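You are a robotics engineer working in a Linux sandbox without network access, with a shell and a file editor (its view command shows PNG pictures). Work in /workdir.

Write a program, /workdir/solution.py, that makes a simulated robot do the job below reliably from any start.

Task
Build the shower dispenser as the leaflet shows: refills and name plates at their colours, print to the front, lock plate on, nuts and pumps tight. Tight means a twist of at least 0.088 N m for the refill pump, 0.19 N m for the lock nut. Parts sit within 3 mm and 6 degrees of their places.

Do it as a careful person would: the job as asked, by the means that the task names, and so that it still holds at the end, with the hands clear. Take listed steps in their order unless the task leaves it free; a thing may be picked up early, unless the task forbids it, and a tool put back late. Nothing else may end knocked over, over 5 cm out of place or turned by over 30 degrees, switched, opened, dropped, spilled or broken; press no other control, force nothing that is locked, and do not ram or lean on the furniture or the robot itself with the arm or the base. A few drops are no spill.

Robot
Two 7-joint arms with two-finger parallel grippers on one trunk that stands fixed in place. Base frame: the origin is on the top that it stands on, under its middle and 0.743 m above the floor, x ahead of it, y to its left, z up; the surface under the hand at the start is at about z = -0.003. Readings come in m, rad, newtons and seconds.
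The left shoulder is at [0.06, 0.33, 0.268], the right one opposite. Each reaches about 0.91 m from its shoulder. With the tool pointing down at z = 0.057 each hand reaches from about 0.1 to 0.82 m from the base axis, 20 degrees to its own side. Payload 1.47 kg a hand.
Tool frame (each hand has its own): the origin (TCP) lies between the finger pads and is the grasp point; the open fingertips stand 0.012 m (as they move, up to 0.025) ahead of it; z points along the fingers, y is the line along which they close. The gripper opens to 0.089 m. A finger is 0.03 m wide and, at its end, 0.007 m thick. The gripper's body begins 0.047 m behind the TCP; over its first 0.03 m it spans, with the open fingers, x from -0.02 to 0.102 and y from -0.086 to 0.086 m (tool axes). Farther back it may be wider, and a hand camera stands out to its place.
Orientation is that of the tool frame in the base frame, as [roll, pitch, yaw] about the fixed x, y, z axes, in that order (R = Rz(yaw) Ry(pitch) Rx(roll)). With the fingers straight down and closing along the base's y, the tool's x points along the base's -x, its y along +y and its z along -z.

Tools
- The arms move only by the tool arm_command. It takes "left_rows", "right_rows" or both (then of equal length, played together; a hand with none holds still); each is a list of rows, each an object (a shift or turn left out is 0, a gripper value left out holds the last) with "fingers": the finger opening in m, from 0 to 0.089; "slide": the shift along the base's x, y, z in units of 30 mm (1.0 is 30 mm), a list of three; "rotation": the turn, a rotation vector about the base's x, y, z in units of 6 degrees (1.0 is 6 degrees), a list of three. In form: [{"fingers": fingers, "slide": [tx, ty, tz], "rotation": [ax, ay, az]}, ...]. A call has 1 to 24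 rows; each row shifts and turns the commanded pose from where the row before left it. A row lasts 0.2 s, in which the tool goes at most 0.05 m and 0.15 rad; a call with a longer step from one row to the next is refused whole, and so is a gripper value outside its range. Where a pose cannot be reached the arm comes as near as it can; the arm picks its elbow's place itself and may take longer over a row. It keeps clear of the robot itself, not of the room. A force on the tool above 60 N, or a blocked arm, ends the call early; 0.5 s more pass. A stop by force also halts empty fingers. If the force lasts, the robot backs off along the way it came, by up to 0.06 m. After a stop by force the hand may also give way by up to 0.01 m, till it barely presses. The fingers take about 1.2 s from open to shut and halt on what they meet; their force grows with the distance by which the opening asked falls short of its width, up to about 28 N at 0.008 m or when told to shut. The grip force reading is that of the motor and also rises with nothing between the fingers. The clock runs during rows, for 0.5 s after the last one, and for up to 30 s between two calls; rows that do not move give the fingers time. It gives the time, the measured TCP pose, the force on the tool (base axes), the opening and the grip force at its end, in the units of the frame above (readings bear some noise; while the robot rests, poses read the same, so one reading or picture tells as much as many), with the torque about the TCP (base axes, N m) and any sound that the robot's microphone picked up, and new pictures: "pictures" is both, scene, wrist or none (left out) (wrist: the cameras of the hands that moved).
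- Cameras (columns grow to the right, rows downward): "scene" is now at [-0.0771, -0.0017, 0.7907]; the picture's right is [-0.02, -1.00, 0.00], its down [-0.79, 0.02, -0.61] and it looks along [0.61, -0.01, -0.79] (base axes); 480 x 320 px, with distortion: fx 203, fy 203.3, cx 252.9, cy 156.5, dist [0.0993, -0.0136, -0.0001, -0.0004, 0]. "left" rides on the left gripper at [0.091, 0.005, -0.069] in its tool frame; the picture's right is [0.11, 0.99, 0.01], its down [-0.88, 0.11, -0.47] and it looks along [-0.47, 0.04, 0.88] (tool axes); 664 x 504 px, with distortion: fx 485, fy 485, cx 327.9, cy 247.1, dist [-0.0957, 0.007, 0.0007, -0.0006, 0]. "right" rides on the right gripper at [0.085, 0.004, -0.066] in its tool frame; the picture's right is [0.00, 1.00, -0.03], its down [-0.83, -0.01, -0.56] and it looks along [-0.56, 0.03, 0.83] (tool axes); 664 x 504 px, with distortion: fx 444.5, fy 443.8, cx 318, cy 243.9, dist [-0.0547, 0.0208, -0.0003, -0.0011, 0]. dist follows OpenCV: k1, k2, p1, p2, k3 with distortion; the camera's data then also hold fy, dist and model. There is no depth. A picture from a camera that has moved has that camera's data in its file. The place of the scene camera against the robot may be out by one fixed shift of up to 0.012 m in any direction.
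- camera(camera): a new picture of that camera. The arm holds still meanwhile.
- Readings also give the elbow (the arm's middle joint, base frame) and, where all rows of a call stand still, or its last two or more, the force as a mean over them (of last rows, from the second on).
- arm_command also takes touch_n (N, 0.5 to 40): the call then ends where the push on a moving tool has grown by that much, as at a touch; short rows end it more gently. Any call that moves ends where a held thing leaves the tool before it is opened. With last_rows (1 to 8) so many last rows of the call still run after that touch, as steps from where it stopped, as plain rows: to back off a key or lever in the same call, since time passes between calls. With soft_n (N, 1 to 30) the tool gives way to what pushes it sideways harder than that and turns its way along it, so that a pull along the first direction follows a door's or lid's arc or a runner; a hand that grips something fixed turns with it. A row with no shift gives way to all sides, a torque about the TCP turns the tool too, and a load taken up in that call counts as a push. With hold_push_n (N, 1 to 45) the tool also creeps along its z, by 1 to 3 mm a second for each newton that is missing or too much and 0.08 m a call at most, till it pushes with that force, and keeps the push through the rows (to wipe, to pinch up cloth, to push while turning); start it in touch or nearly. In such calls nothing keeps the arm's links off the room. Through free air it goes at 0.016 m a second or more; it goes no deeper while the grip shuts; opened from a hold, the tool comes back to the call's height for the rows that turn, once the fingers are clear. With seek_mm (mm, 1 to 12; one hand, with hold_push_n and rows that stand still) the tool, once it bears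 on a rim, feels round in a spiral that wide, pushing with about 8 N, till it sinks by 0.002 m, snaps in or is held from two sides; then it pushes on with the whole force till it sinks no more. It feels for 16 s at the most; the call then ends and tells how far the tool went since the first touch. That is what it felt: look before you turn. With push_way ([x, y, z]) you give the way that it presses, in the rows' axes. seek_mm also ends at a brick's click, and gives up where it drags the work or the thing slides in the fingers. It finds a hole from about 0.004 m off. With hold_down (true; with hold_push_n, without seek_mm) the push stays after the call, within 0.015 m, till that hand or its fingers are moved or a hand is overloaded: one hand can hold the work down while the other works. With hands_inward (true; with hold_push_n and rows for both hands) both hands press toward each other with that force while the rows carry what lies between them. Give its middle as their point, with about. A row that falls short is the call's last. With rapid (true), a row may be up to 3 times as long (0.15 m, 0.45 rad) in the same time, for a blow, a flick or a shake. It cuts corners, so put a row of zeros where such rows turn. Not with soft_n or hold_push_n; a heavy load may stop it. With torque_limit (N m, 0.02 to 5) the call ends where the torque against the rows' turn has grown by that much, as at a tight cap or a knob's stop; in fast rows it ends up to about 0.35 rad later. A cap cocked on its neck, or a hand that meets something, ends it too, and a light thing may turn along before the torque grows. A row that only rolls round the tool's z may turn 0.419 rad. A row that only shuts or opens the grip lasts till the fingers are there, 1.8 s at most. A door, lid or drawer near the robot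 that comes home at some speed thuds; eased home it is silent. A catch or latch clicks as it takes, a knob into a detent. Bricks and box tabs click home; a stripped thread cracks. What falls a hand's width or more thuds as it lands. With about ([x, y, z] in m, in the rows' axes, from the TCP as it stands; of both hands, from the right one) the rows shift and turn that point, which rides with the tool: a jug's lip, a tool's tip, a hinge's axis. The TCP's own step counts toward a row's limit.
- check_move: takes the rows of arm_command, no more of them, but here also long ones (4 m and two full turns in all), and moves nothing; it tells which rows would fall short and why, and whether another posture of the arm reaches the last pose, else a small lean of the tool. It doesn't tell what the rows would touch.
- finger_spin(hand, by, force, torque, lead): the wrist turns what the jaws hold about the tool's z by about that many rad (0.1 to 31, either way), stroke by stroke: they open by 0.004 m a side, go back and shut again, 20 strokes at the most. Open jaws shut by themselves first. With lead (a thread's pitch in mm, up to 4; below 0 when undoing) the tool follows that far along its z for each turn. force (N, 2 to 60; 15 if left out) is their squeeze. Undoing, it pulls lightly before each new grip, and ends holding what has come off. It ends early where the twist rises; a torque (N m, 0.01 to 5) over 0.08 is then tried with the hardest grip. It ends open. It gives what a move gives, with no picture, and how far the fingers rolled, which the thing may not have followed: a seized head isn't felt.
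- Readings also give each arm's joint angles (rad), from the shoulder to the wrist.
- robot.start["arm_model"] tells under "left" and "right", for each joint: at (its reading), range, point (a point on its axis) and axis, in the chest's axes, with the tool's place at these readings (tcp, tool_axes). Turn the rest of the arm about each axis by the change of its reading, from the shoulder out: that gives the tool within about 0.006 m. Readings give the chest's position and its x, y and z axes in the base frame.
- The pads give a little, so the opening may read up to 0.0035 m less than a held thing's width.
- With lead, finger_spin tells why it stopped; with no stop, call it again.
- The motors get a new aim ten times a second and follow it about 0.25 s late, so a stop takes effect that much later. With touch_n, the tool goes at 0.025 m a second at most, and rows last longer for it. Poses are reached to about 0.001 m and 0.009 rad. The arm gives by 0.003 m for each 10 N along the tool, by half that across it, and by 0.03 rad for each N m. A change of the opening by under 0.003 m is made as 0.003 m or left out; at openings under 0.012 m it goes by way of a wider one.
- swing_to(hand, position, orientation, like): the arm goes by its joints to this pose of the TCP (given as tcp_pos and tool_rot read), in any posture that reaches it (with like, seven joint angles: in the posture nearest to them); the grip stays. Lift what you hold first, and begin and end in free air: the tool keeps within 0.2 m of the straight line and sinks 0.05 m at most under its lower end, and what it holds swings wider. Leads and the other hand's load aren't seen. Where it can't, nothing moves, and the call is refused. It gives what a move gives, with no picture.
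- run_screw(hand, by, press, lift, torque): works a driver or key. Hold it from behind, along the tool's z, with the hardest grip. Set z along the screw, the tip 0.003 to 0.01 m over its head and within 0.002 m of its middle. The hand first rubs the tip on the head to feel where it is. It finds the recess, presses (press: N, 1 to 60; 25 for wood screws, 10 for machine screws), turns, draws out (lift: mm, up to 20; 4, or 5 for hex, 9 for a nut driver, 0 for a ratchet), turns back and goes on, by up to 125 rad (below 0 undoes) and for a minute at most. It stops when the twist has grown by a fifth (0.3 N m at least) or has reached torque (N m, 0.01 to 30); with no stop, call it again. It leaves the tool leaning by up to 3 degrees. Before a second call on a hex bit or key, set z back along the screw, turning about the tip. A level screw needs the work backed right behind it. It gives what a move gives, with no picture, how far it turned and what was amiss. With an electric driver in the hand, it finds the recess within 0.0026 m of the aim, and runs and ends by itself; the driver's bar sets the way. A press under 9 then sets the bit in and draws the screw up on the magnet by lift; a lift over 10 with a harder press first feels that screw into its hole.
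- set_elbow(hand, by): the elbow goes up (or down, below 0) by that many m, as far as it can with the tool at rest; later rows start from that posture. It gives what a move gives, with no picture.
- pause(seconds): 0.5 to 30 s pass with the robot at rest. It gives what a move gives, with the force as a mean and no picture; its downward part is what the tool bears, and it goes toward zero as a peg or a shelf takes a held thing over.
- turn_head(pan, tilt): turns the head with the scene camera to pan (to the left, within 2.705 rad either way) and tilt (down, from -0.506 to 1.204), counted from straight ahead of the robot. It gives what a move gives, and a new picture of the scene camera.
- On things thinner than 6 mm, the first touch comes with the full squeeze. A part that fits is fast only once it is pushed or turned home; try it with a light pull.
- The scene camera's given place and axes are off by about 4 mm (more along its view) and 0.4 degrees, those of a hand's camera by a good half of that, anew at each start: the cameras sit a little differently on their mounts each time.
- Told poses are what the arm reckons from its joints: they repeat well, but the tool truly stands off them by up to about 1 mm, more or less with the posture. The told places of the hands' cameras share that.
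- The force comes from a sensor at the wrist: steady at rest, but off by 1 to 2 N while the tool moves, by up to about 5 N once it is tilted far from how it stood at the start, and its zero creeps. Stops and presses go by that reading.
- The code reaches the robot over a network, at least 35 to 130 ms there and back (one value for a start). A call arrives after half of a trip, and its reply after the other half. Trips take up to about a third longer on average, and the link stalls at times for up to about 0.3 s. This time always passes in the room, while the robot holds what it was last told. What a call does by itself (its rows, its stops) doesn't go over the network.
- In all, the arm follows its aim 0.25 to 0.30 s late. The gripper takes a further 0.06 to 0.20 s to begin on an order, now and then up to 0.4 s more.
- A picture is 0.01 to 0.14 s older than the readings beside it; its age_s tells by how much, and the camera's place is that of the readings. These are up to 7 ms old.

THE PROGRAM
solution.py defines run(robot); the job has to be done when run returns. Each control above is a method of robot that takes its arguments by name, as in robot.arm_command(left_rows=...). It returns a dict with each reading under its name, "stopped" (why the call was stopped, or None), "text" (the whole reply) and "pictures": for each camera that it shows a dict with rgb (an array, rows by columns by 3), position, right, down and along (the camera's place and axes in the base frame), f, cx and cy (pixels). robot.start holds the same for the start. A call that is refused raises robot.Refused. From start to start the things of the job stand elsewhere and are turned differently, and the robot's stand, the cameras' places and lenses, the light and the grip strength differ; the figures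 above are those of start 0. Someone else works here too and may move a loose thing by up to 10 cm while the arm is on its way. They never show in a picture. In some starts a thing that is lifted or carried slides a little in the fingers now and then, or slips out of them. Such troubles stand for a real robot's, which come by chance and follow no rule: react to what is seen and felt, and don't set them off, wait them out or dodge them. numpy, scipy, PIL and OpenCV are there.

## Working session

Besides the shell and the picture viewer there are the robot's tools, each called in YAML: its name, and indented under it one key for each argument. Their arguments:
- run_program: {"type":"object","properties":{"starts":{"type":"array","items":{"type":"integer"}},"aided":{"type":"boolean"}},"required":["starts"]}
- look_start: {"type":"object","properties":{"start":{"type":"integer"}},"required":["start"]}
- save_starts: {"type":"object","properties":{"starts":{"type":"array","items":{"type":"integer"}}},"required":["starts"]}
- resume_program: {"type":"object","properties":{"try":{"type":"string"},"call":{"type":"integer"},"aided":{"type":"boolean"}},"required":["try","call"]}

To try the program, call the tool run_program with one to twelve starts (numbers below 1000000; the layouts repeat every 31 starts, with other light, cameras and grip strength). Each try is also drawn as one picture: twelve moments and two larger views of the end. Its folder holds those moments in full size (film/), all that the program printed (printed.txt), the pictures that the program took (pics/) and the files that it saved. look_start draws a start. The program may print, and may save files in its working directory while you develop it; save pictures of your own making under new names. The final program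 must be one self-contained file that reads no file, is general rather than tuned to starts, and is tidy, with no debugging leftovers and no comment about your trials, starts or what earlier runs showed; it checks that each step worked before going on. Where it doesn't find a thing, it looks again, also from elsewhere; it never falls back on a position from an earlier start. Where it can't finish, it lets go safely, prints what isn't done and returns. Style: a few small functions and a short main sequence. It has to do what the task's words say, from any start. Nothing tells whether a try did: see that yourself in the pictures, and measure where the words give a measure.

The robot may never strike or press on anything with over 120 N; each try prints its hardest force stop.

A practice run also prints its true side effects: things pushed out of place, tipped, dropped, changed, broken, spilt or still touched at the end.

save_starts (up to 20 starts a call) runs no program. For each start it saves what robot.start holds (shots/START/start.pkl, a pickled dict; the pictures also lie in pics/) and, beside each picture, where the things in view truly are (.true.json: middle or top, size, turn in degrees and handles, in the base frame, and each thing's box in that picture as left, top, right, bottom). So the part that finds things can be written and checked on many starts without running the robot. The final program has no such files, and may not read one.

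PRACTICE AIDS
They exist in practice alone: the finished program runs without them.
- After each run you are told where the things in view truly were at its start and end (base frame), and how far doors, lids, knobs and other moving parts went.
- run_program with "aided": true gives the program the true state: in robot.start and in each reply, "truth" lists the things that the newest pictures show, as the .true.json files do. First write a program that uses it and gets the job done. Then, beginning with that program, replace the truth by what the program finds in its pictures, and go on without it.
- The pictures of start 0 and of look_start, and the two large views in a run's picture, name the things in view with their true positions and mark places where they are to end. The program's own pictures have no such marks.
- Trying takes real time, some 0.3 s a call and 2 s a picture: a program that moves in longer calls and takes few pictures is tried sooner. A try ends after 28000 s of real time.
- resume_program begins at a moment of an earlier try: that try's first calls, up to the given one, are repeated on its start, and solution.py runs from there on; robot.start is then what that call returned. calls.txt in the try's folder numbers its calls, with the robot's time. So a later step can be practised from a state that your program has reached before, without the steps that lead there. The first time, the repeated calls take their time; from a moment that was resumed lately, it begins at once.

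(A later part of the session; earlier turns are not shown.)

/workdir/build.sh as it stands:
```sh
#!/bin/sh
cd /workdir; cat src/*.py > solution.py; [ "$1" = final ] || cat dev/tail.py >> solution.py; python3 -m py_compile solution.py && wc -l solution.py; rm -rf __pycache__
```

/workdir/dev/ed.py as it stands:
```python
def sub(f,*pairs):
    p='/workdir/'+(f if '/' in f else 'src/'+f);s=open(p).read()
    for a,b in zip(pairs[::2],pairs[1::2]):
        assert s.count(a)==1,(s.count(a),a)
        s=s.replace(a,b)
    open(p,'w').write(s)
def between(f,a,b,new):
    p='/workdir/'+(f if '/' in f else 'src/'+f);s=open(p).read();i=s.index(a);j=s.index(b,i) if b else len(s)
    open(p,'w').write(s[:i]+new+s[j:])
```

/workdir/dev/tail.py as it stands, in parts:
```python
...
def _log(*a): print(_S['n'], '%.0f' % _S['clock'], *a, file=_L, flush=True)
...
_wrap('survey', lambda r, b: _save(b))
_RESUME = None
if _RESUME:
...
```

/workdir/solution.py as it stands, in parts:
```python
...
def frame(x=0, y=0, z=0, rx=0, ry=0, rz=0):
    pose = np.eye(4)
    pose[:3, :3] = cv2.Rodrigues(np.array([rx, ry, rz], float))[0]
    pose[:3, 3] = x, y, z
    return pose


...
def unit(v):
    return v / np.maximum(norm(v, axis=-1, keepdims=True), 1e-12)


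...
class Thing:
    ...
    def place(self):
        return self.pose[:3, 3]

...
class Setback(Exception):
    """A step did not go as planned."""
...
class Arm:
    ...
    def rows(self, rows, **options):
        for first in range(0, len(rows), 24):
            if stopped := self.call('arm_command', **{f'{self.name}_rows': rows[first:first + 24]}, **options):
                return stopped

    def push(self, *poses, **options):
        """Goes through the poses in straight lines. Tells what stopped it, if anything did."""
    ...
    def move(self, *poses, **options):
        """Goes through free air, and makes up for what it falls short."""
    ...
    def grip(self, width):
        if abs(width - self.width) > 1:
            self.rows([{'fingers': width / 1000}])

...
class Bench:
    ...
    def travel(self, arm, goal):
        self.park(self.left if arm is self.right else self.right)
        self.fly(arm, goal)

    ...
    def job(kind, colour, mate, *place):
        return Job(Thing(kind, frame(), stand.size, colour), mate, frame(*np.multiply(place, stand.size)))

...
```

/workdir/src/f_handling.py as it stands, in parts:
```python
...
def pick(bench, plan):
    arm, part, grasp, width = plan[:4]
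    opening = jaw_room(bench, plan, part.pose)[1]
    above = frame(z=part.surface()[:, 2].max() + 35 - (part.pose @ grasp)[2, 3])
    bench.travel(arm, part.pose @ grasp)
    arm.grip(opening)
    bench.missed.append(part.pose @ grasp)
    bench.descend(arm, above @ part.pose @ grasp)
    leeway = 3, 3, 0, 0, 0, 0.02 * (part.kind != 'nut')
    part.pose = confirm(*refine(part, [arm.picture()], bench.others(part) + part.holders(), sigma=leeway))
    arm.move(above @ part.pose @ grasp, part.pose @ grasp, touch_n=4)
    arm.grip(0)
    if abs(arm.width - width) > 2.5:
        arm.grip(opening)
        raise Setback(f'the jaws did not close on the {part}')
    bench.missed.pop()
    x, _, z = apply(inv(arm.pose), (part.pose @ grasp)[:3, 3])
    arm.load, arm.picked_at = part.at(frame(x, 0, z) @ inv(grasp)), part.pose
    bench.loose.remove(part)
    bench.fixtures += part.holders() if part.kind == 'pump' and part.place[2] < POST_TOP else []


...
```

```bash
cd /workdir && PYTHONPATH=dev python3 -B - <<'EOF'
from ed import *
sub('f_handling.py', """    arm.move(above @ part.pose @ grasp, part.pose @ grasp, touch_n=4)
""", """    arm.grip(min(opening, width + 6))
    arm.push(above @ part.pose @ grasp, part.pose @ grasp, touch_n=4)
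    if (arm.pose - part.pose @ grasp)[2, 3] > 4.5:
        raise Setback(f'something is in the way to the {part}')
""")
sub('dev/tail.py', "_RESUME = None", '''_DROP = {}
_fetch = fetch
def g(b, job, may):
    p = _fetch(b, job, may); k = job.part.kind
    rng = _S.setdefault('rng', np.random.default_rng(int(b.stand.place[0]) // 5 + 100 * len(_DROP)))
    left = sum(w.kind == k for w in b.wanted)
    if p and _DROP.get(k) and job.part is not _S.get('dropped') and rng.random() < _DROP[k] / left:
        _DROP[k] -= 1; a = p.arm; _S['dropped'] = job.part; d = (job.mate.pose @ job.seat - a.pose)[:3, 3] * [1, 1, 0]
        b.travel(a, frame(*d * rng.random()) @ a.aim @ frame(rz=rng.normal() * 0.3))
        v = unit(d) * rng.random() * 0.8; a.aim = frame(*v * 90) @ a.aim; _log('DEVDROP', job.part)
        a.rows([{'slide': list(v), 'fingers': (a.width + 10) / 1000}] * 3); a.grip(0)
    return p
fetch = g
_RESUME = None''')
EOF
cat > dev/drop.sh <<'EOF'
#!/bin/sh
# drop.sh refill nameplate lockplate nut pump  (edits the present solution.py)
sed -i "s/^_DROP = {}/_DROP = {'refill': $1, 'name plate': $2, 'lock plate': $3, 'nut': $4, 'pump': $5}/" /workdir/solution.py
EOF
chmod +x dev/drop.sh; ./build.sh; dev/drop.sh 1 1 1 1 1
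```

```text
1325 solution.py
```

run_program:
  starts: [1,2,3,4]
  aided: true

```text
start 1: the program ran to its end; ended at 1267 s after 508 calls; force stops 0; side effects: none; picture: runs/027_start1/film.png
truly, at the start (base frame, m): dispenser stand middle [0.515, -0.001, 0.064], turned -89.0 degrees; shampoo refill middle [0.466, -0.318, 0.06], turned 17.0 degrees; shampoo plate middle [0.379, -0.206, 0.015], turned -105.0 degrees; conditioner refill middle [0.38, -0.311, 0.06], turned -144.0 degrees; conditioner plate middle [0.472, -0.225, 0.015], turned -81.0 degrees; body wash refill middle [0.552, -0.317, 0.06], turned 103.0 degrees; body wash plate middle [0.557, -0.205, 0.015], turned -104.0 degrees; lock plate middle [0.503, 0.334, 0.014], turned -7.0 degrees; lock nut middle [0.573, 0.276, 0.006], turned -1.0 degrees; lock nut middle [0.461, 0.246, 0.006], turned 134.0 degrees; refill pump middle [0.622, 0.237, 0.049], turned 107.0 degrees; refill pump middle [0.54, 0.211, 0.049], turned 76.0 degrees; refill pump middle [0.458, 0.185, 0.049], turned 107.0 degrees; bottle tray middle [0.486, -0.27, 0.002], turned 91.0 degrees; pump tray middle [0.518, 0.268, 0.03], turned 107.0 degrees; shower dispenser leaflet middle [0.179, 0.022, 0.127], turned 87.0 degrees
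truly, at the end (base frame, m): dispenser stand middle [0.515, -0.001, 0.064], turned -89.0 degrees; shampoo refill middle [0.444, -0.23, 0.022], turned 11.0 degrees; shampoo plate middle [0.378, -0.206, 0.015], turned -105.0 degrees; conditioner refill middle [0.53, -0.001, 0.07], turned -89.0 degrees; conditioner plate middle [0.471, -0.224, 0.015], turned -78.0 degrees; body wash refill middle [0.531, -0.058, 0.07], turned -89.0 degrees; body wash plate middle [0.557, -0.205, 0.015], turned -104.0 degrees; lock plate middle [0.503, 0.334, 0.014], turned -7.0 degrees; lock nut middle [0.573, 0.276, 0.006], turned -1.0 degrees; lock nut middle [0.461, 0.246, 0.006], turned 134.0 degrees; refill pump middle [0.622, 0.237, 0.049], turned 107.0 degrees; refill pump middle [0.54, 0.211, 0.049], turned 76.0 degrees; refill pump middle [0.458, 0.185, 0.049], turned 107.0 degrees
133 Once more, as the teal refill slipped out of the fingers.
287 Once more, as the orange refill slipped out of the fingers.
331 Once more, as something is in the way to the orange refill.
375 Once more, as something is in the way to the orange refill.
419 Once more, as something is in the way to the orange refill.
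463 Once more, as something is in the way to the orange refill.
507 Stopped, as something is in the way to the orange refill. Not fitted: orange refill, orange name plate, purple name plate, teal name plate, lock plate, brass nut, brass n
508 clock 1267.1 cpu 516

start 2: the program ran to its end; ended at 1579 s after 729 calls; force stops 0; side effects: none; picture: runs/027_start2/film.png
truly, at the start (base frame, m): dispenser stand middle [0.522, -0.11, 0.064], turned 176.0 degrees; shampoo refill middle [0.38, -0.366, 0.06], turned -144.0 degrees; shampoo plate middle [0.465, -0.278, 0.014], turned -80.0 degrees; conditioner refill middle [0.568, -0.354, 0.06], turned -178.0 degrees; conditioner plate middle [0.387, -0.275, 0.014], turned 95.0 degrees; body wash refill middle [0.497, -0.367, 0.06], turned 43.0 degrees; body wash plate middle [0.554, -0.282, 0.014], turned 110.0 degrees; lock plate middle [0.528, 0.259, 0.012], turned -13.0 degrees; lock nut middle [0.554, 0.196, 0.005], turned -43.0 degrees; lock nut middle [0.473, 0.185, 0.005], turned 140.0 degrees; refill pump middle [0.596, 0.113, 0.049], turned 82.0 degrees; refill pump middle [0.508, 0.125, 0.049], turned 82.0 degrees; refill pump middle [0.42, 0.137, 0.049], turned 82.0 degrees; pump tray middle [0.513, 0.188, 0.03], turned 82.0 degrees; shower dispenser leaflet middle [0.192, 0.032, 0.126], turned 89.0 degrees; bottle tray middle [0.48, -0.32, 0.0], turned 95.0 degrees
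truly, at the end (base frame, m): dispenser stand middle [0.522, -0.11, 0.064], turned 176.0 degrees; shampoo refill middle [0.58, -0.129, 0.07], turned 176.0 degrees; shampoo plate middle [0.584, -0.073, 0.024], turned 176.0 degrees; conditioner refill middle [0.521, -0.124, 0.07], turned 176.0 degrees; conditioner plate middle [0.525, -0.068, 0.024], turned 177.0 degrees; body wash refill middle [0.461, -0.121, 0.07], turned 176.0 degrees; body wash plate middle [0.465, -0.064, 0.024], turned 176.0 degrees; lock plate middle [0.525, 0.09, 0.005], turned -8.0 degrees; lock nut middle [0.554, 0.196, 0.005], turned -43.0 degrees; lock nut middle [0.473, 0.185, 0.005], turned 140.0 degrees; refill pump middle [0.596, 0.113, 0.049], turned 82.0 degrees; refill pump middle [0.508, 0.125, 0.049], turned 82.0 degrees; refill pump middle [0.42, 0.138, 0.049], turned 82.0 degrees
133 Once more, as the orange refill slipped out of the fingers.
218 Once more, as it found no way there; nothing moved.
260 Once more, as the orange refill is not where it was expected.
506 Once more, as the orange name plate slipped out of the fingers.
710 Once more, as the lock plate slipped out of the fingers.
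728 Stopped, as no hand can take a lock plate to its seat. Not fitted: lock plate, brass nut, brass nut, pump, pump, pump.
729 clock 1578.8 cpu 472

start 3: the program ran to its end; ended at 1618 s after 779 calls; force stops 0; side effects: none; picture: runs/027_start3/film.png
truly, at the start (base frame, m): dispenser stand middle [0.582, -0.073, 0.062], turned 169.0 degrees; shampoo refill middle [0.587, -0.335, 0.058], turned 134.0 degrees; shampoo plate middle [0.599, -0.249, 0.017], turned 85.0 degrees; conditioner refill middle [0.513, -0.324, 0.058], turned 108.0 degrees; conditioner plate middle [0.414, -0.232, 0.017], turned 74.0 degrees; body wash refill middle [0.419, -0.305, 0.058], turned -50.0 degrees; body wash plate middle [0.499, -0.255, 0.017], turned -100.0 degrees; lock plate middle [0.534, 0.274, 0.016], turned -179.0 degrees; lock nut middle [0.559, 0.199, 0.009], turned 124.0 degrees; lock nut middle [0.483, 0.207, 0.009], turned 130.0 degrees; refill pump middle [0.612, 0.159, 0.048], turned 62.0 degrees; refill pump middle [0.533, 0.16, 0.048], turned 100.0 degrees; refill pump middle [0.454, 0.16, 0.048], turned 90.0 degrees; shower dispenser leaflet middle [0.233, -0.028, 0.131], turned 82.0 degrees; bottle tray middle [0.505, -0.287, 0.005], turned 83.0 degrees; pump tray middle [0.53, 0.216, 0.031], turned 90.0 degrees
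truly, at the end (base frame, m): dispenser stand middle [0.582, -0.073, 0.062], turned 169.0 degrees; shampoo refill middle [0.633, -0.096, 0.068], turned 169.0 degrees; shampoo plate middle [0.641, -0.047, 0.027], turned 168.0 degrees; conditioner refill middle [0.58, -0.086, 0.068], turned 168.0 degrees; conditioner plate middle [0.59, -0.037, 0.027], turned 168.0 degrees; body wash refill middle [0.528, -0.075, 0.068], turned 169.0 degrees; body wash plate middle [0.538, -0.027, 0.027], turned 168.0 degrees; lock plate middle [0.553, 0.237, 0.011], turned 160.0 degrees; lock nut middle [0.56, 0.201, 0.009], turned 111.0 degrees; lock nut middle [0.483, 0.224, 0.015], turned -168.0 degrees; refill pump middle [0.612, 0.159, 0.048], turned 62.0 degrees; refill pump middle [0.533, 0.16, 0.048], turned 100.0 degrees; refill pump middle [0.454, 0.16, 0.048], turned 90.0 degrees
192 Once more, as the teal refill slipped out of the fingers.
330 Once more, as no print is seen on the purple name plate.
409 Once more, as the teal name plate slipped out of the fingers.
505 Once more, as the teal name plate slipped out of the fingers.
569 Once more, as something is in the way to the teal name plate.
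760 Once more, as the lock plate slipped out of the fingers.
778 Stopped, as no hand can take a lock plate to its seat. Not fitted: lock plate, brass nut, brass nut, pump, pump, pump.
779 clock 1617.5 cpu 393

start 4: the program ran to its end; ended at 2680 s after 1148 calls; force stops 0; side effects: none; picture: runs/027_start4/film.png
truly, at the start (base frame, m): dispenser stand middle [0.532, -0.08, 0.065], turned -81.0 degrees; shampoo refill middle [0.355, -0.378, 0.061], turned -135.0 degrees; shampoo plate middle [0.433, -0.264, 0.018], turned -100.0 degrees; conditioner refill middle [0.425, -0.358, 0.061], turned -71.0 degrees; conditioner plate middle [0.356, -0.266, 0.018], turned 82.0 degrees; body wash refill middle [0.502, -0.407, 0.061], turned 164.0 degrees; body wash plate middle [0.514, -0.303, 0.018], turned 92.0 degrees; lock plate middle [0.527, 0.278, 0.017], turned 9.0 degrees; lock nut middle [0.564, 0.198, 0.01], turned 116.0 degrees; lock nut middle [0.498, 0.188, 0.01], turned 33.0 degrees; refill pump middle [0.631, 0.164, 0.051], turned 97.0 degrees; refill pump middle [0.548, 0.154, 0.051], turned 89.0 degrees; refill pump middle [0.466, 0.143, 0.051], turned 62.0 degrees; bottle tray middle [0.444, -0.328, 0.006], turned 83.0 degrees; shower dispenser leaflet middle [0.188, 0.012, 0.131], turned 80.0 degrees; pump tray middle [0.538, 0.212, 0.033], turned 97.0 degrees
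truly, at the end (base frame, m): dispenser stand middle [0.532, -0.08, 0.065], turned -81.0 degrees; shampoo refill middle [0.537, -0.022, 0.071], turned -80.0 degrees; shampoo plate middle [0.484, -0.031, 0.028], turned -81.0 degrees; conditioner refill middle [0.546, -0.077, 0.071], turned -81.0 degrees; conditioner plate middle [0.359, -0.155, 0.014], turned 0.0 degrees; body wash refill middle [0.555, -0.132, 0.071], turned -81.0 degrees; body wash plate middle [0.492, -0.079, 0.027], turned -170.0 degrees; lock plate middle [0.527, 0.278, 0.017], turned 9.0 degrees; lock nut middle [0.564, 0.198, 0.01], turned 116.0 degrees; lock nut middle [0.498, 0.188, 0.01], turned 33.0 degrees; refill pump middle [0.631, 0.164, 0.051], turned 97.0 degrees; refill pump middle [0.548, 0.154, 0.051], turned 89.0 degrees; refill pump middle [0.466, 0.143, 0.051], turned 62.0 degrees
162 Once more, as the purple refill slipped out of the fingers.
364 Once more, as the teal name plate slipped out of the fingers.
429 Once more, as the purple name plate is not in its place.
465 Once more, as the purple name plate is not where it was expected.
522 Once more, as the orange name plate does not go into its seat.
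581 Once more, as the teal name plate is not where it was expected.
670 Once more, as the purple name plate is not where it was expected.
712 Once more, as the purple name plate is not where it was expected.
782 Once more, as the purple name plate does not go into its seat.
796 Once more, as the purple name plate does not go into its seat.
851 Once more, as the purple name plate does not go into its seat.
881 Once more, as the purple name plate does not go into its seat.
896 Once more, as the purple name plate does not go into its seat.
949 Once more, as the purple name plate does not go into its seat.
978 Once more, as the purple name plate does not go into its seat.
993 Once more, as the purple name plate does not go into its seat.
1047 Once more, as the purple name plate does not go into its seat.
1077 Once more, as the purple name plate does not go into its seat.
1093 Once more, as the purple name plate does not go into its seat.
1147 Stopped, as the purple name plate does not go into its seat. Not fitted: purple name plate, teal name plate, lock plate, brass nut, brass nut, pump, pump, pump.
1148 clock 2679.7 cpu 990
```

```bash
cd /workdir && ./build.sh && ls && ls dev && wc -l src/*.py && cat src/a_geometry.py src/b_parts.py
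```

```text
1325 solution.py
build.sh
dev
pics
runs
shots
solution.py
src
start0
stats.py
base0.py
base1.py
cal.pkl
cal1.py
cal2.py
cam0.py
drop.sh
ed.py
fix0.pkl
init.pkl
kin.py
lg.sh
logs.py
mont.py
off.py
resume.py
rv.py
shape.py
st.py
survey.py
t1.py
t10.py
t11.py
t12.py
t13.py
t14.py
t15.py
t16.py
t17.py
t2.py
t20.py
t21.py
t22.py
t23.py
t24.py
t3.py
t4.py
t5.py
t6.py
t7.py
t8.py
t9.py
tail.py
truth.py
turn.py
vis0.py
  140 src/a_geometry.py
   54 src/b_parts.py
  294 src/c_vision.py
  123 src/d_arms.py
  174 src/e_bench.py
  316 src/f_handling.py
  122 src/g_job.py
 1223 total
"""Builds the shower dispenser: refills, name plates, lock plate, nuts, pumps.

Lengths are in mm and poses are 4x4 matrices in the base frame. A part's own
frame has z up and its front towards -y.
"""
from collections import namedtuple
from contextlib import suppress
from dataclasses import dataclass, replace
from itertools import islice, permutations, product

import cv2
import numpy as np
from numpy import pi
from numpy.linalg import inv, norm
from scipy.spatial.transform import Rotation

# ---------------------------------------------------------------- geometry

UP = np.array([0.0, 0.0, 1.0])

# An upright prism: middle, half sizes, height range, corner radius, rim radius.
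Solid = namedtuple('Solid', 'x y hx hy z0 z1 r fillet hole', defaults=(0, 0, False))


def rod(x, r, z0, z1, fillet=0, hole=False):
    return Solid(x, 0, r, r, z0, z1, r, fillet, hole)


def frame(x=0, y=0, z=0, rx=0, ry=0, rz=0):
    pose = np.eye(4)
    pose[:3, :3] = cv2.Rodrigues(np.array([rx, ry, rz], float))[0]
    pose[:3, 3] = x, y, z
    return pose


def apply(pose, points):
    return np.asarray(points) @ pose[:3, :3].T + pose[:3, 3]


def unit(v):
    return v / np.maximum(norm(v, axis=-1, keepdims=True), 1e-12)


def wrap(angle):
    return (angle + pi) % (2 * pi) - pi


def heading(v):
    return np.arctan2(v[1], v[0])


def turns(count):
    return np.arange(count) * 2 * pi / count


def turn_between(a, b):
    return Rotation.from_matrix(b[:3, :3] @ a[:3, :3].T).as_rotvec()


def solid_distance(s, points):
    a = np.abs(points[..., 0] - s.x) - (s.hx - s.r)
    b = np.abs(points[..., 1] - s.y) - (s.hy - s.r)
    side = np.hypot(np.maximum(a, 0), np.maximum(b, 0)) + np.minimum(np.maximum(a, b), 0) - s.r
    end = np.maximum(s.z0 - points[..., 2], points[..., 2] - s.z1)
    return np.hypot(np.maximum(side, 0), np.maximum(end, 0)) + np.minimum(np.maximum(side, end), 0)


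def hidden(shape, points, eye):
    """Which of the points the shape hides from the eye."""
    result = np.zeros(len(points), bool)
    rays = eye - points + 1e-6
    for s in shape:
        if not s.hole:
            box = np.array([[s.x - s.hx, s.y - s.hy, s.z0], [s.x + s.hx, s.y + s.hy, s.z1]])
            cuts = (box[:, None] - points) / rays
            enter, leave = np.maximum(cuts.min(0).max(1), 0), np.minimum(cuts.max(0).min(1), 1)
            k = np.flatnonzero(enter < leave)
            inside = points[k] + rays[k] * np.linspace(enter[k], leave[k], 7)[1:-1, :, None]
            result[k] |= (solid_distance(s, inside) < -0.2 - 0.45 * s.fillet).any(0)
    return result


CORNERS = np.array([[1, 1, 0], [-1, 1, 0], [-1, -1, 0], [1, -1, 0]])


def spread(length, gap):
    count = int(np.ceil(length / gap))
    return (np.arange(count) + 0.5) / max(count, 1)


def ring(s, gap):
    """All round a solid: the middle of the nearest corner's arc, and the way out from there."""
    corners = CORNERS * [s.hx - s.r, s.hy - s.r, 0] + [s.x, s.y, 0]
    steps = []
    for q, (a, b) in enumerate(zip(corners, np.roll(corners, -1, 0))):
        steps += [(a, q + t) for t in spread(s.r * 2, gap)]
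        steps += [(a + (b - a) * t, q + 1) for t in spread(norm(b - a), gap)]
    core, quarter = map(np.array, zip(*steps))
    return core, np.stack([np.cos(quarter * pi / 2), np.sin(quarter * pi / 2), 0 * quarter], 1)


def surface(s):
    """Points all over a solid."""
    core, out = ring(s, 3)
    rim, middle = core + out * s.r, np.array([s.x, s.y, 0])
    walls = [rim + UP * z for z in np.linspace(s.z0, s.z1, 2 + int((s.z1 - s.z0) / 12))]
    return np.vstack(walls + [middle + (rim - middle)[::3] * t + UP * s.z1 for t in spread(s.hy, 15)])


def rim_edges(s, eye, gap):
    """Points and tangents of a solid's upper and lower rim as the eye sees them."""
    core, out = ring(s, gap)
    along = np.cross(UP, out)
    for z, up in ((s.z1, 1), (s.z0, -1))[:1 if s.hole else 2]:
        points = core + out * (s.r - s.fillet) + UP * (z - up * s.fillet)
        normal = unit(np.cross(along, points - eye))
        normal *= np.sign(np.sum(normal * (out + up * UP), 1))[:, None]
        keep = (s.fillet < 1.5) | (normal[:, 2] * up > -0.1) & (np.sum(normal * out, 1) > -0.1)
        yield (points + normal * s.fillet)[keep], along[keep]


def side_edges(s, eye, gap):
    """Points and tangents of a solid's upright edges as the eye sees them."""
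    height = s.z1 - s.z0 - 2 * s.fillet
    line = np.outer(s.z0 + s.fillet + height * spread(height, gap), UP)
    for corner in CORNERS:
        core = corner * [s.hx - s.r, s.hy - s.r, 0] + [s.x, s.y, 0]
        side = unit(np.cross(UP, core - eye))
        side *= np.sign(side @ corner)
        if not s.hole and (s.r < 1.5 or (side * corner >= 0).all()):
            yield line + core + side * s.r, 0 * line + UP


def outline(shape, eye, gap, edges=(rim_edges, side_edges)):
    pieces = [piece for s in shape for kind in edges for piece in kind(s, eye, gap)]
    points, tangents = map(np.vstack, zip(*pieces))
    seen = ~hidden(shape, points, eye)
    return points[seen], tangents[seen]


# ---------------------------------------------------------------- the parts, at nominal size

BAYS, POSTS = (-56, 0, 56), (-97.4, 97.4)
DECK, SLOT_Y, SLOT_TOP, POCKET_TOP, POST_TOP, STUD_TOP = 13, -53.2, 24.8, 32.8, 112.1, 133
NUT_SEAT, PUMP_SEAT = POST_TOP + 5, 107.3
SHAPES = {
    'stand': [Solid(0, -13.9, 110.8, 53.9, 3.3, DECK, 2, 2)]
    + [Solid(x, 0, 26.3, 26.3, DECK, POCKET_TOP) for x in BAYS]
    + [Solid(x, 0, 23.4, 23.4, DECK, POCKET_TOP, hole=True) for x in BAYS]
    + [Solid(x, SLOT_Y, 25.15, 6, DECK, SLOT_TOP) for x in BAYS]
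    + [Solid(x, SLOT_Y, 22.15, 2.95, DECK, SLOT_TOP, hole=True) for x in BAYS]
    + [rod(x, 6.73, DECK, POST_TOP) for x in POSTS]
    + [rod(x, 3.95, POST_TOP, STUD_TOP, 1) for x in POSTS],
    'refill': [Solid(0, 0, 22.6, 22.6, 0, 98.3, 5.5, 5.5), rod(0, 11.7, 98.3, 117.1),
               rod(0, 7.6, 50, 117.1, hole=True)],
    'name plate': [Solid(0, 0, 21.4, 2.2, 0, 30.9, 0.3, 0.3)],
    'lock plate': [Solid(0, 0, 110.4, 19.6, 0, 4.7)]
    + [rod(x, 13.15, 0, 4.7, hole=True) for x in BAYS]
    + [rod(x, 4.25, 0, 4.7, hole=True) for x in POSTS],
    'nut': [rod(0, 12.7, 0, 14.4), rod(0, 4.6, 0, 14.4, hole=True)],
    'pump': [rod(0, 15.2, 0, 16.6, 0.7), rod(0, 10.6, 30.3, 39.8, 0.5), rod(0, 3.9, 16.6, 30.3),
             rod(0, 2.5, -50, 0), Solid(0, -13.6, 2.7, 9.7, 32.7, 38.5, 2.6, 2.6)],
    'name plate holder': [Solid(0, 0, 26, 6, -2, 11)],
    'pump holder': [rod(0, 10.8, -54, -1)],
    'leaflet': [Solid(0, 146, 210, 146, 0, 3)],
}
SURFACES = {kind: np.vstack([surface(s) for s in shape if not s.hole]) for kind, shape in SHAPES.items()}
# Hue, its tolerance, and the least saturation.
COLOURS = {'orange': (24, 13, 0.45), 'purple': (276, 35, 0.22), 'teal': (179, 24, 0.28), 'brass': (40, 13, 0.4)}
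TAGS = ('orange', 'purple', 'teal')
# The heights of the lines of print on a part's front.
PRINT = {'refill': (31, 42.3, 58.5, 84.6), 'name plate': (20.6,)}
# How often a shape repeats in a full turn.
SYMMETRY = {'refill': 4, 'name plate': 2, 'lock plate': 2, 'nut': 24}
# The height above the table at which a part is laid out, and the ways it may rest after a fall.
LAID_OUT = {'refill': 3.5, 'lock plate': 15.5, 'pump': 56, 'name plate': 3, 'nut': 3}
LYING = {kind: frame(z=SHAPES[kind][0].hy, rx=-pi / 2) for kind in ('refill', 'pump', 'name plate', 'nut')}
FALLEN = {kind: [frame(), rest] for kind, rest in LYING.items()} | {
    'lock plate': [frame()], 'pump': [LYING['pump'] @ frame(rz=roll) for roll in turns(3)]}
LANDINGS = (2, 14)
# How a part is held: the tool's yaws and pitches against it, and the height of the fingertips with
# the width there, for a part that stands and for one that lies. Then the heights above its seat at
# which it enters and is let go, and how far it has to go straight up to be free.
Hold = namedtuple('Hold', 'yaws pitches standing lying entry release rise')
HOLDS = {
    'refill': Hold(turns(4), (0, 0.2, -0.2), (66, 45.2), (50, 45.2), 20, 0, 125),
    'name plate': Hold(turns(2) - pi / 2, (0, 0.1, -0.1, 0.25, -0.25), (19, 43), (2, 43), 12, 6.5, 30),
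    'lock plate': Hold(turns(2), (0,), (-7, 39.2), None, 21, 8, 35),
    'nut': Hold(turns(24), (0, 0.2, -0.2, -0.5, -0.9), (2, 26), (1, 26), 16, 7, 30),
    'pump': Hold(np.add.outer(turns(2) - pi / 2, [0, -0.25, 0.25]).ravel(), (0,), (21, 21.2), (-4, 30.4), 13, 6.7, 70),
}
# For turning a part: the height of the fingertips, the opening that clears it all round, and the twist (N m) that is tight.
Thread = namedtuple('Thread', 'tips opening twist')
THREADS = {'nut': Thread(3, 32, 0.19), 'pump': Thread(27, 49, 0.088)}
```

```bash
cd /workdir && cat src/c_vision.py src/d_arms.py
```

```text
@dataclass(eq=False)
class Thing:
    kind: str
    pose: np.ndarray
    size: float = 1.0
    colour: str = None
    added: tuple = ()  # further solids, at their true size

    @property
    def shape(self):
        return [Solid(*np.multiply(s[:8], self.size), s.hole) for s in SHAPES[self.kind]] + list(self.added)

    @property
    def place(self):
        return self.pose[:3, 3]

    @property
    def upright(self):
        return self.pose[2, 2] > 0.7

    def __str__(self):
        return f'{self.colour or ""} {self.kind}'.strip()

    def at(self, pose):
        return replace(self, pose=pose)

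    def point(self, *points):
        """Points given in the part's nominal measures, in the base frame."""
        return apply(self.pose, np.multiply(points, self.size))

    def turned(self, yaw):
        return self.at(frame(*self.place, rz=yaw) @ frame(*-self.place) @ self.pose)

    def flipped(self):
        return self.at(self.pose @ frame(z=self.shape[0].z1, ry=pi))

    def holders(self):
        """What may hide its foot while it stands on its tray."""
        kind = f'{self.kind} holder'
        return [Thing(kind, self.pose, self.size)] if kind in SHAPES and self.upright else []

    def surface(self):
        return apply(self.pose, SURFACES[self.kind] * self.size)

    def core(self):
        """Some points well inside its main body."""
        s = SHAPES[self.kind][0]
        return self.point(*(np.vstack([CORNERS, CORNERS * [0, 1, 0]]) * [0.55 * s.hx, 0.55 * s.hy, 0] + [s.x, s.y, (s.z0 + s.z1) / 2]))

    def distance(self, points):
        points = apply(inv(self.pose), points)
        return np.min([solid_distance(s, points) for s in self.shape if not s.hole], 0)


# ---------------------------------------------------------------- seeing

FAIR_FIT, GOOD_FIT = 0.45, 0.65


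class Setback(Exception):
    """A step did not go as planned."""


def fingertip(width):
    return np.sqrt(55 ** 2 - (width / 2 - 9) ** 2) - 30


def sample(image, pixels):
    grid = pixels.astype(np.float32).reshape(len(pixels), -1, 2)
    return cv2.remap(image, grid, None, cv2.INTER_LINEAR).reshape(pixels.shape[:-1] + image.shape[2:])


def edge_direction(image):
    """The edges of a picture as complex numbers with twice their angle (from its rows' axis to its columns')."""
    flat = np.sqrt(image + 20)
    twice = -np.sum((cv2.Sobel(flat, -1, 0, 1) + 1j * cv2.Sobel(flat, -1, 1, 0)) ** 2, 2)
    real, imag, power = (cv2.GaussianBlur(m, (0, 0), 0.8) for m in (twice.real, twice.imag, np.abs(twice)))
    return (real + 1j * imag) / (power + 12)


class View:
    """One picture of a hand camera."""

    def __init__(self, picture, arm):
        self.lens, self.arm = picture, arm
        self.tool, width = arm.pose, arm.width
        axes = np.transpose([picture['right'], picture['down'], picture['along']])
        self.told = frame(*np.multiply(picture['position'], 1000), *Rotation.from_matrix(axes).as_rotvec())
        self.tone = cv2.GaussianBlur(picture['rgb'].astype(np.float32), (0, 0), 0.8)
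        self.edges = edge_direction(self.tone)
        self.grain = np.median(norm(np.diff(np.sqrt(cv2.blur(self.tone, (1, 5)) + 20), axis=1), axis=2)) + 0.01
        self.clear = np.pad(np.ones(np.subtract(self.tone.shape[:2], 10), np.float32), 5)
        for side in (-1, 1):
            for x, out, back in ((16, 8, -1.5), (9, 14, 8)):
                box = product((-x, x), side * (width / 2 + np.array([-0.3, out])), fingertip(width) - np.array([back, 60]))
                self.blank(apply(self.tool, list(box)))

    def blank(self, points):
        """From now on, what lies behind these points counts as hidden."""
        cv2.fillConvexPoly(self.clear, cv2.convexHull(self.pixels(points).astype(np.int32)), 0)

    @property
    def pose(self):
        return self.told @ self.arm.mount_error

    def project(self, points):
        """Pixels of points given in the camera's axes."""
        x, y = np.moveaxis(np.clip(points[..., :2] / np.maximum(points[..., 2:], 1), -1.3, 1.3), -1, 0)
        k1, k2, p1, p2, k3 = self.lens['dist']
        r = x * x + y * y
        gain = 1 + r * (k1 + r * (k2 + r * k3))
        u = x * gain + 2 * p1 * x * y + p2 * (r + 2 * x * x)
        v = y * gain + p1 * (r + 2 * y * y) + 2 * p2 * x * y
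        return np.stack([self.lens['f'] * u + self.lens['cx'], self.lens['fy'] * v + self.lens['cy']], -1)

    def pixels(self, points):
        return self.project(apply(inv(self.pose), points))

    def sees(self, points, others=()):
        if not len(points):
            return np.zeros(0, bool)
        seen = sample(self.clear, self.pixels(points)) > 0.9
        for other in others:
            back = inv(other.pose)
            seen &= ~hidden(other.shape, apply(back, points), apply(back, self.pose[:3, 3]))
        return seen

    def colours(self, points):
        return sample(self.tone, self.pixels(points))

    def likeness(self, points, colour):
        """How much (0 to 1) the picture has that colour at the points."""
        hue, tolerance, saturation = COLOURS[colour]
        rgb = (self.colours(points) / self.arm.grey).astype(np.float32)
        hsv = cv2.cvtColor(rgb.reshape(-1, 1, 3), cv2.COLOR_RGB2HSV).reshape(rgb.shape)
        return np.clip(2.5 - 2.5 * np.abs(hsv[..., 0] - hue) / tolerance, 0, 1) * np.clip(3 * hsv[..., 1] / saturation - 2, 0, 1)

    def best_shift(self, pixels, normals, reach):
        """The shift that lays an outline best on the picture's edges."""
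        edges, span = np.pad(self.edges, reach), 2 * reach + 1
        score = sum((edges[v:v + span, u:u + span] * complex(*normal) ** 2).real
                    for (u, v), normal in zip(np.round(pixels).astype(int), normals))
        shifts = np.mgrid[-reach:reach + 1, -reach:reach + 1][::-1]
        score *= 1 - 0.1 * np.sum(shifts ** 2, 0) / (reach ** 2 + 1)
        return shifts.reshape(2, -1)[:, score.argmax()]

    def nearest_edges(self, pixels, normals, reach):
        """Distance along each normal to the likeliest edge, and its strength (0 to 1)."""
        steps = np.arange(-reach - 1, reach + 1.01, 0.5)
        lines = pixels[:, None] + normals[:, None] * steps[:, None]
        along = (normals[:, ::-1] * [1, -1])[:, None]
        profile = np.sqrt(sum(sample(self.tone, lines + k * along) for k in (-2, -1, 0, 1, 2)) / 5 + 20)
        slope = norm(profile[:, 2:] - profile[:, :-2], axis=2)
        before, here, after = slope[:, :-2], slope[:, 1:-1], slope[:, 2:]
        score = ((here > before) & (here >= after)) * np.sqrt(here) * np.exp(-(steps[2:-2] / reach) ** 2)
        offset = steps[2:-2] + 0.25 * (after - before) / np.maximum(2 * here - before - after, 1e-6)
        top = np.arange(len(score)), score.argmax(1)
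        strength = (score[top] > 0) * np.clip(here[top] / self.grain / 3 - 0.7, 0, 1)
        return np.where(strength > 0, offset[top], 0), strength


def fit_edges(thing, views, others, in_camera, sigma, slack):
    """Fits the parameters x of in_camera(x, view), the thing's pose in each camera, to the pictures' edges.

    The thing may be up to slack mm from where x = 0 puts it.
    Returns x and the share of the thing's outline that lies on an edge."""
    x, share = np.zeros(len(sigma)), 0
    for leeway, reach in ((1, 6), (1, 5), (0.5, 4), (0.3, 3), (0, 3), (0, 2), (0, 2)):
        misses, slopes, strengths = [], [], []
        for view in views:
            pose = in_camera(x * sigma, view)
            mm = norm(pose[:3, 3]) / view.lens['f']
            points, tangents = outline(thing.shape, inv(pose)[:3, 3], 4 * mm)
            seen = view.sees(apply(view.pose @ pose, points), others)
            if seen.any():
                points, tangents = points[seen], tangents[seen]
                pixels = view.project(apply(pose, points))
                normals = unit(view.project(apply(pose, points + tangents / 10)) - pixels)[:, ::-1] * [1, -1]
                shift = view.best_shift(pixels, normals, int(leeway * slack / mm))
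                miss, strength = view.nearest_edges(pixels + shift, normals, reach)
                nudged = [view.project(apply(in_camera((x + dx) * sigma, view), points)) for dx in np.eye(len(x)) / 100]
                slopes.append(100 * np.sum((nudged - pixels) * normals, 2).T)
                misses.append(miss + normals @ shift)
                strengths.append(strength)
        if not misses:
            return x * sigma, 0
        miss, slope, strength = map(np.concatenate, (misses, slopes, strengths))
        step = 0 * x
        for tolerance in reach * np.array([4, 1, 0.6, 0.4, 0.4, 0.4]):
            weight = 0.3 * strength / (1 + ((miss - slope @ step) / tolerance) ** 2) ** 2
            step = np.linalg.solve(slope.T @ (slope * weight[:, None]) + np.eye(len(x)), slope.T @ (weight * miss) - x)
        x = x + step
        share = np.sum(strength * (np.abs(miss - slope @ step) < 1.2)) / (len(miss) + 8)
    return x * sigma, share


def refine(thing, views, others=(), sigma=(3, 3, 1, 0, 0, 0.05), slack=5, pivot=None):
    """The thing where the pictures show it, and how well it fits there. It is moved in the pivot's axes."""
    pivot = frame(*thing.place) if pivot is None else pivot

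    def moved(x):
        return pivot @ frame(*x) @ inv(pivot) @ thing.pose

    x, share = fit_edges(thing, views, others, lambda x, view: inv(view.pose) @ moved(x), np.array(sigma), slack)
    seen = thing.at(moved(x))
    return seen, share * min(1, 2 * tint(seen, views, others)) if thing.colour else share


def best(fits):
    return max(fits, key=lambda fit: fit[1], default=(None, 0))


def settle(thing, views, others, yaws=(0,), slack=5):
    """Like refine, for a thing that may lean. It is taken to lean only where that fits clearly better."""
    fits = [(*refine(thing.turned(yaw), views, others, sigma=(3, 3, 3, lean, lean, 0.1), slack=slack), lean)
            for yaw, lean in product(yaws, (0, 0.15))]
    return best((seen, fit - lean / 2) for seen, fit, lean in fits)


def confirm(seen, fit, least=FAIR_FIT):
    if fit < least:
        raise Setback(f'the {seen} is not where it was expected')
    return seen.pose


def consensus(views, grid, measure):
    """The mean of measure(view, grid) over the views that see each point."""
    seen = [cv2.erode(sample(view.clear, view.pixels(grid)), None) for view in views]
    return sum(part * measure(view, grid) for view, part in zip(views, seen)) / (sum(seen) + 0.5)


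def match(maps, points, weights, yaws, cell):
    """The mean of weight * map at the points, for each turn and shift of the points."""
    spots = points @ [1, 1j, 0] / cell
    margin = int(np.abs(spots).max()) + 2
    padded = {id(m): np.pad(m, margin) for m in {id(m): m for m in maps}.values()}
    rows, columns = maps[0].shape
    scores = np.zeros((len(yaws), rows, columns), np.float32)
    for score, turn in zip(scores, np.exp(1j * yaws)):
        for level, spot, weight in zip(maps, spots * turn, weights(turn)):
            i, j = margin + round(spot.real), margin + round(spot.imag)
            score += (padded[id(level)][i:i + rows, j:j + columns] * weight.item()).real
    return scores / len(points)


def search(thing, views, low, high, cell, yaws):
    """Likely poses, best first, of a thing that rests as given, anywhere between two corners."""
    grid = np.moveaxis(np.mgrid[low[0]:high[0]:cell, low[1]:high[1]:cell, 0:1][..., 0], 0, -1)
    gap = 1.5 + max(s.hx + s.hy for s in thing.shape) / 15
    points, tangents = outline(thing.shape, apply(inv(thing.pose), [1, 2, 1e4]), gap)
    points, tangents = apply(thing.pose, points), tangents @ thing.pose[:3, :3].T @ [1, 1j, 0]
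    points, tangents = points[np.abs(tangents) > 0.8], tangents[np.abs(tangents) > 0.8]
    heights = np.round(points[:, 2] / 3) * 3
    levels = {z: consensus(views, grid + UP * z, lambda view, at: edge_direction(view.colours(at)))
              for z in set(heights)}
    scores = match([levels[z] for z in heights], points, lambda turn: (tangents * turn).conj() ** 2, yaws, cell)
    if thing.colour:
        core = thing.core()
        within, above = (consensus(views, grid + UP * z, lambda view, at: view.likeness(at, thing.colour))
                         for z in (core[:, 2].mean(), heights.max() + 8))
        scores *= match([within * (1 - thing.upright * above ** 2)] * len(core), core, lambda turn: np.ones(len(core)), yaws, cell)
    score, yaw = scores.max(0), yaws[scores.argmax(0)]
    while True:
        top = np.unravel_index(score.argmax(), score.shape)
        yield thing.at(frame(*grid[top], rz=yaw[top]) @ thing.pose)
        score[norm(grid - grid[top], axis=2) < 15] = -1


def tint(thing, views, others):
    """How much of the thing shows its own colour."""
    core = thing.core()
    likeness = np.concatenate([view.likeness(core, thing.colour)[view.sees(core, others)] for view in views])
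    return (likeness.sum() + 0.5) / (len(likeness) + 1)


def lettering(thing, view, others):
    """By how much the lines of print on the thing's front are lighter than the gaps between them."""
    front = -SHAPES[thing.kind][0].hy
    rows = [thing.point(*product(range(-13, 14), [front], np.add(PRINT[thing.kind], up))) for up in (-5, 0, 5)]
    seen = np.all([view.sees(row, others + [thing]) for row in rows], 0)
    below, line, above = (np.log(view.colours(row) + 10).mean(1) for row in rows)
    return np.mean(seen * np.clip(line - np.maximum(below, above), 0, 0.2))


def read_tags(stand, views):
    """The colour of each bay."""
    def likeness(x, colour):
        tag = stand.point(*product(range(x - 15, x + 16, 5), [SLOT_Y - 6.4], (17.5, 19, 20.5)))
        return max(np.mean(view.likeness(tag, colour) * view.sees(tag, [stand])) for view in views)

    score, order = max((sum(map(likeness, BAYS, order)), order) for order in permutations(TAGS))
    if score < 1.2:
        raise Setback('the colour tags of the stand cannot be read')
    return dict(zip(BAYS, order))


# ---------------------------------------------------------------- the arms

WIDE_OPEN, WRIST_RANGE = 89, 2.6
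# An arm keeps its wrist within these distances of its shoulder, and turns outwards by no more than this.
NEAREST, FARTHEST, OUTWARDS = 225, 641, 0.22


def down(yaw, pitch=0):
    """The tool pointing down, with its camera on the side yaw and its body leaning that way by pitch."""
    return frame(rz=yaw) @ frame(ry=pitch) @ frame(rx=pi)


def hand_shape(width):
    """Boxes round the hand, in the tool frame: fingers, links, body, cable, camera, wrist."""
    w, t = width / 2, fingertip(width)
    finger = [(15, 7, t - 45, t), (8, 13, t - 45, t - 8), (8, 24, t - 66, t - 36), (8, 38, t - 80, t - 50), (8, 53, t - 92, t - 62)]
    return [Solid(0, side * (w + thick / 2), hx, thick / 2, z0, z1) for hx, thick, z0, z1 in finger for side in (-1, 1)] + [
        Solid(0, 0, 24, 53, -120, -47), Solid(-28, 0, 28, 16, -120, -83),
        Solid(91, 0, 21, 25, -120, -59), Solid(0, 0, 45, 53, -290, -120)]


HAND_CORNERS = np.array([(s.x + x, y, s.z1) for s in hand_shape(0)[-4:] for x in (-s.hx, s.hx) for y in (-s.hy, s.hy)])


class Dropped(Setback):
    """The hand has lost its load."""


class Arm:
    def __init__(self, robot, name, side):
        self.robot, self.name, self.side = robot, name, side
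        self.shoulder = np.array([60, 330 * side, 268])
        self.home = frame(270, 370 * side, 560) @ down(0.8 * side)
        self.mount_error, self.grey = np.eye(4), np.ones(3)
        self.load = self.picked_at = None  # what it holds (in the tool frame), and where that came from
        self.read(robot.start)
        self.aim = self.pose

    def read(self, reply):
        place, angles, width, torque = (reply[f'{self.name}_{key}'] for key in ('tcp_pos', 'tool_rot', 'width', 'ft_torque'))
        self.pose = frame(*np.multiply(place, 1000), *Rotation.from_euler('xyz', angles).as_rotvec())
        self.width, self.twist = 1000 * width, torque[2]

    def call(self, control, **arguments):
        try:
            reply = getattr(self.robot, control)(**arguments)
        except self.robot.Refused as refusal:
            self.aim = self.pose
            raise Setback(refusal) from None
        self.read(reply)
        if reply['stopped']:
            self.aim = self.pose
        if self.load and (self.width < 15 or 'left the tool' in (reply['stopped'] or '')):
            lost, self.load = self.load, None
            raise Dropped(f'the {lost} slipped out of the fingers')
        return reply['stopped']

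    def rows(self, rows, **options):
        for first in range(0, len(rows), 24):
            if stopped := self.call('arm_command', **{f'{self.name}_rows': rows[first:first + 24]}, **options):
                return stopped

    def push(self, *poses, **options):
        """Goes through the poses in straight lines. Tells what stopped it, if anything did."""
        rows = []
        for a, b in zip((self.aim,) + poses, poses):
            shift, turn = (b - a)[:3, 3] / 30, np.degrees(turn_between(a, b)) / 6
            count = int(max(norm(shift), norm(turn)) + 0.999)
            rows += [{'slide': list(shift / count), 'rotation': list(turn / count)} for _ in range(count)]
        self.aim = poses[-1]
        return self.rows(rows, **options)

    def move(self, *poses, **options):
        """Goes through free air, and makes up for what it falls short."""
        for way, tolerance in ((poses, 1.6), (poses[-1:], 5)):
            if stopped := self.push(*way, **options):
                raise Setback(stopped)
            if norm((self.pose - self.aim)[:3, 3]) < tolerance:
                return
            self.aim = self.pose
        raise Setback(f'the {self.name} arm fell short')

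    def roll(self, angle, rate, **options):
        count = int(np.ceil(abs(angle) / rate))
        self.aim = self.aim @ frame(rz=-angle)
        return self.rows([{'rotation': [0, 0, np.degrees(angle / count) / 6]} for _ in range(count)], **options)

    def grip(self, width):
        if abs(width - self.width) > 1:
            self.rows([{'fingers': width / 1000}])

    def swing(self, pose):
        posture = [-self.side * self.bearing(pose), 0.2, 0, 1.8, 0, 1, self.side * np.clip(self.wrist(pose), -3, 3)]
        angles = Rotation.from_matrix(pose[:3, :3]).as_euler('xyz')
        self.aim = pose
        if stopped := self.call('swing_to', hand=self.name, position=list(pose[:3, 3] / 1000),
                                orientation=list(angles), like=posture):
            raise Setback(stopped)

    def picture(self):
        self.call('pause', seconds=0.5)
        return View(self.robot.camera(camera=self.name)['pictures'][self.name], self)

    def bearing(self, pose):
        return heading(apply(pose, -247 * UP) - self.shoulder)

    def wrist(self, pose):
        """The angle of the last joint, counter-clockwise from above."""
        return wrap(heading(pose[:, 1]) + pi / 2 - self.bearing(pose))

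    def stretch(self, pose):
        """The distance from the shoulder to the wrist."""
        x, y, z = apply(inv(pose), self.shoulder)
        return np.hypot(z + 247, np.hypot(x, y) - 76)

    def within_reach(self, pose, margin=0):
        for _ in range(6):
            outwards = (apply(pose, -247 * UP) - self.shoulder)[:2]
            excess = max(0, self.stretch(pose) + margin - FARTHEST) + min(0, norm(outwards) - NEAREST)
            pose = frame(*-excess * unit(outwards)) @ pose
        return pose
```

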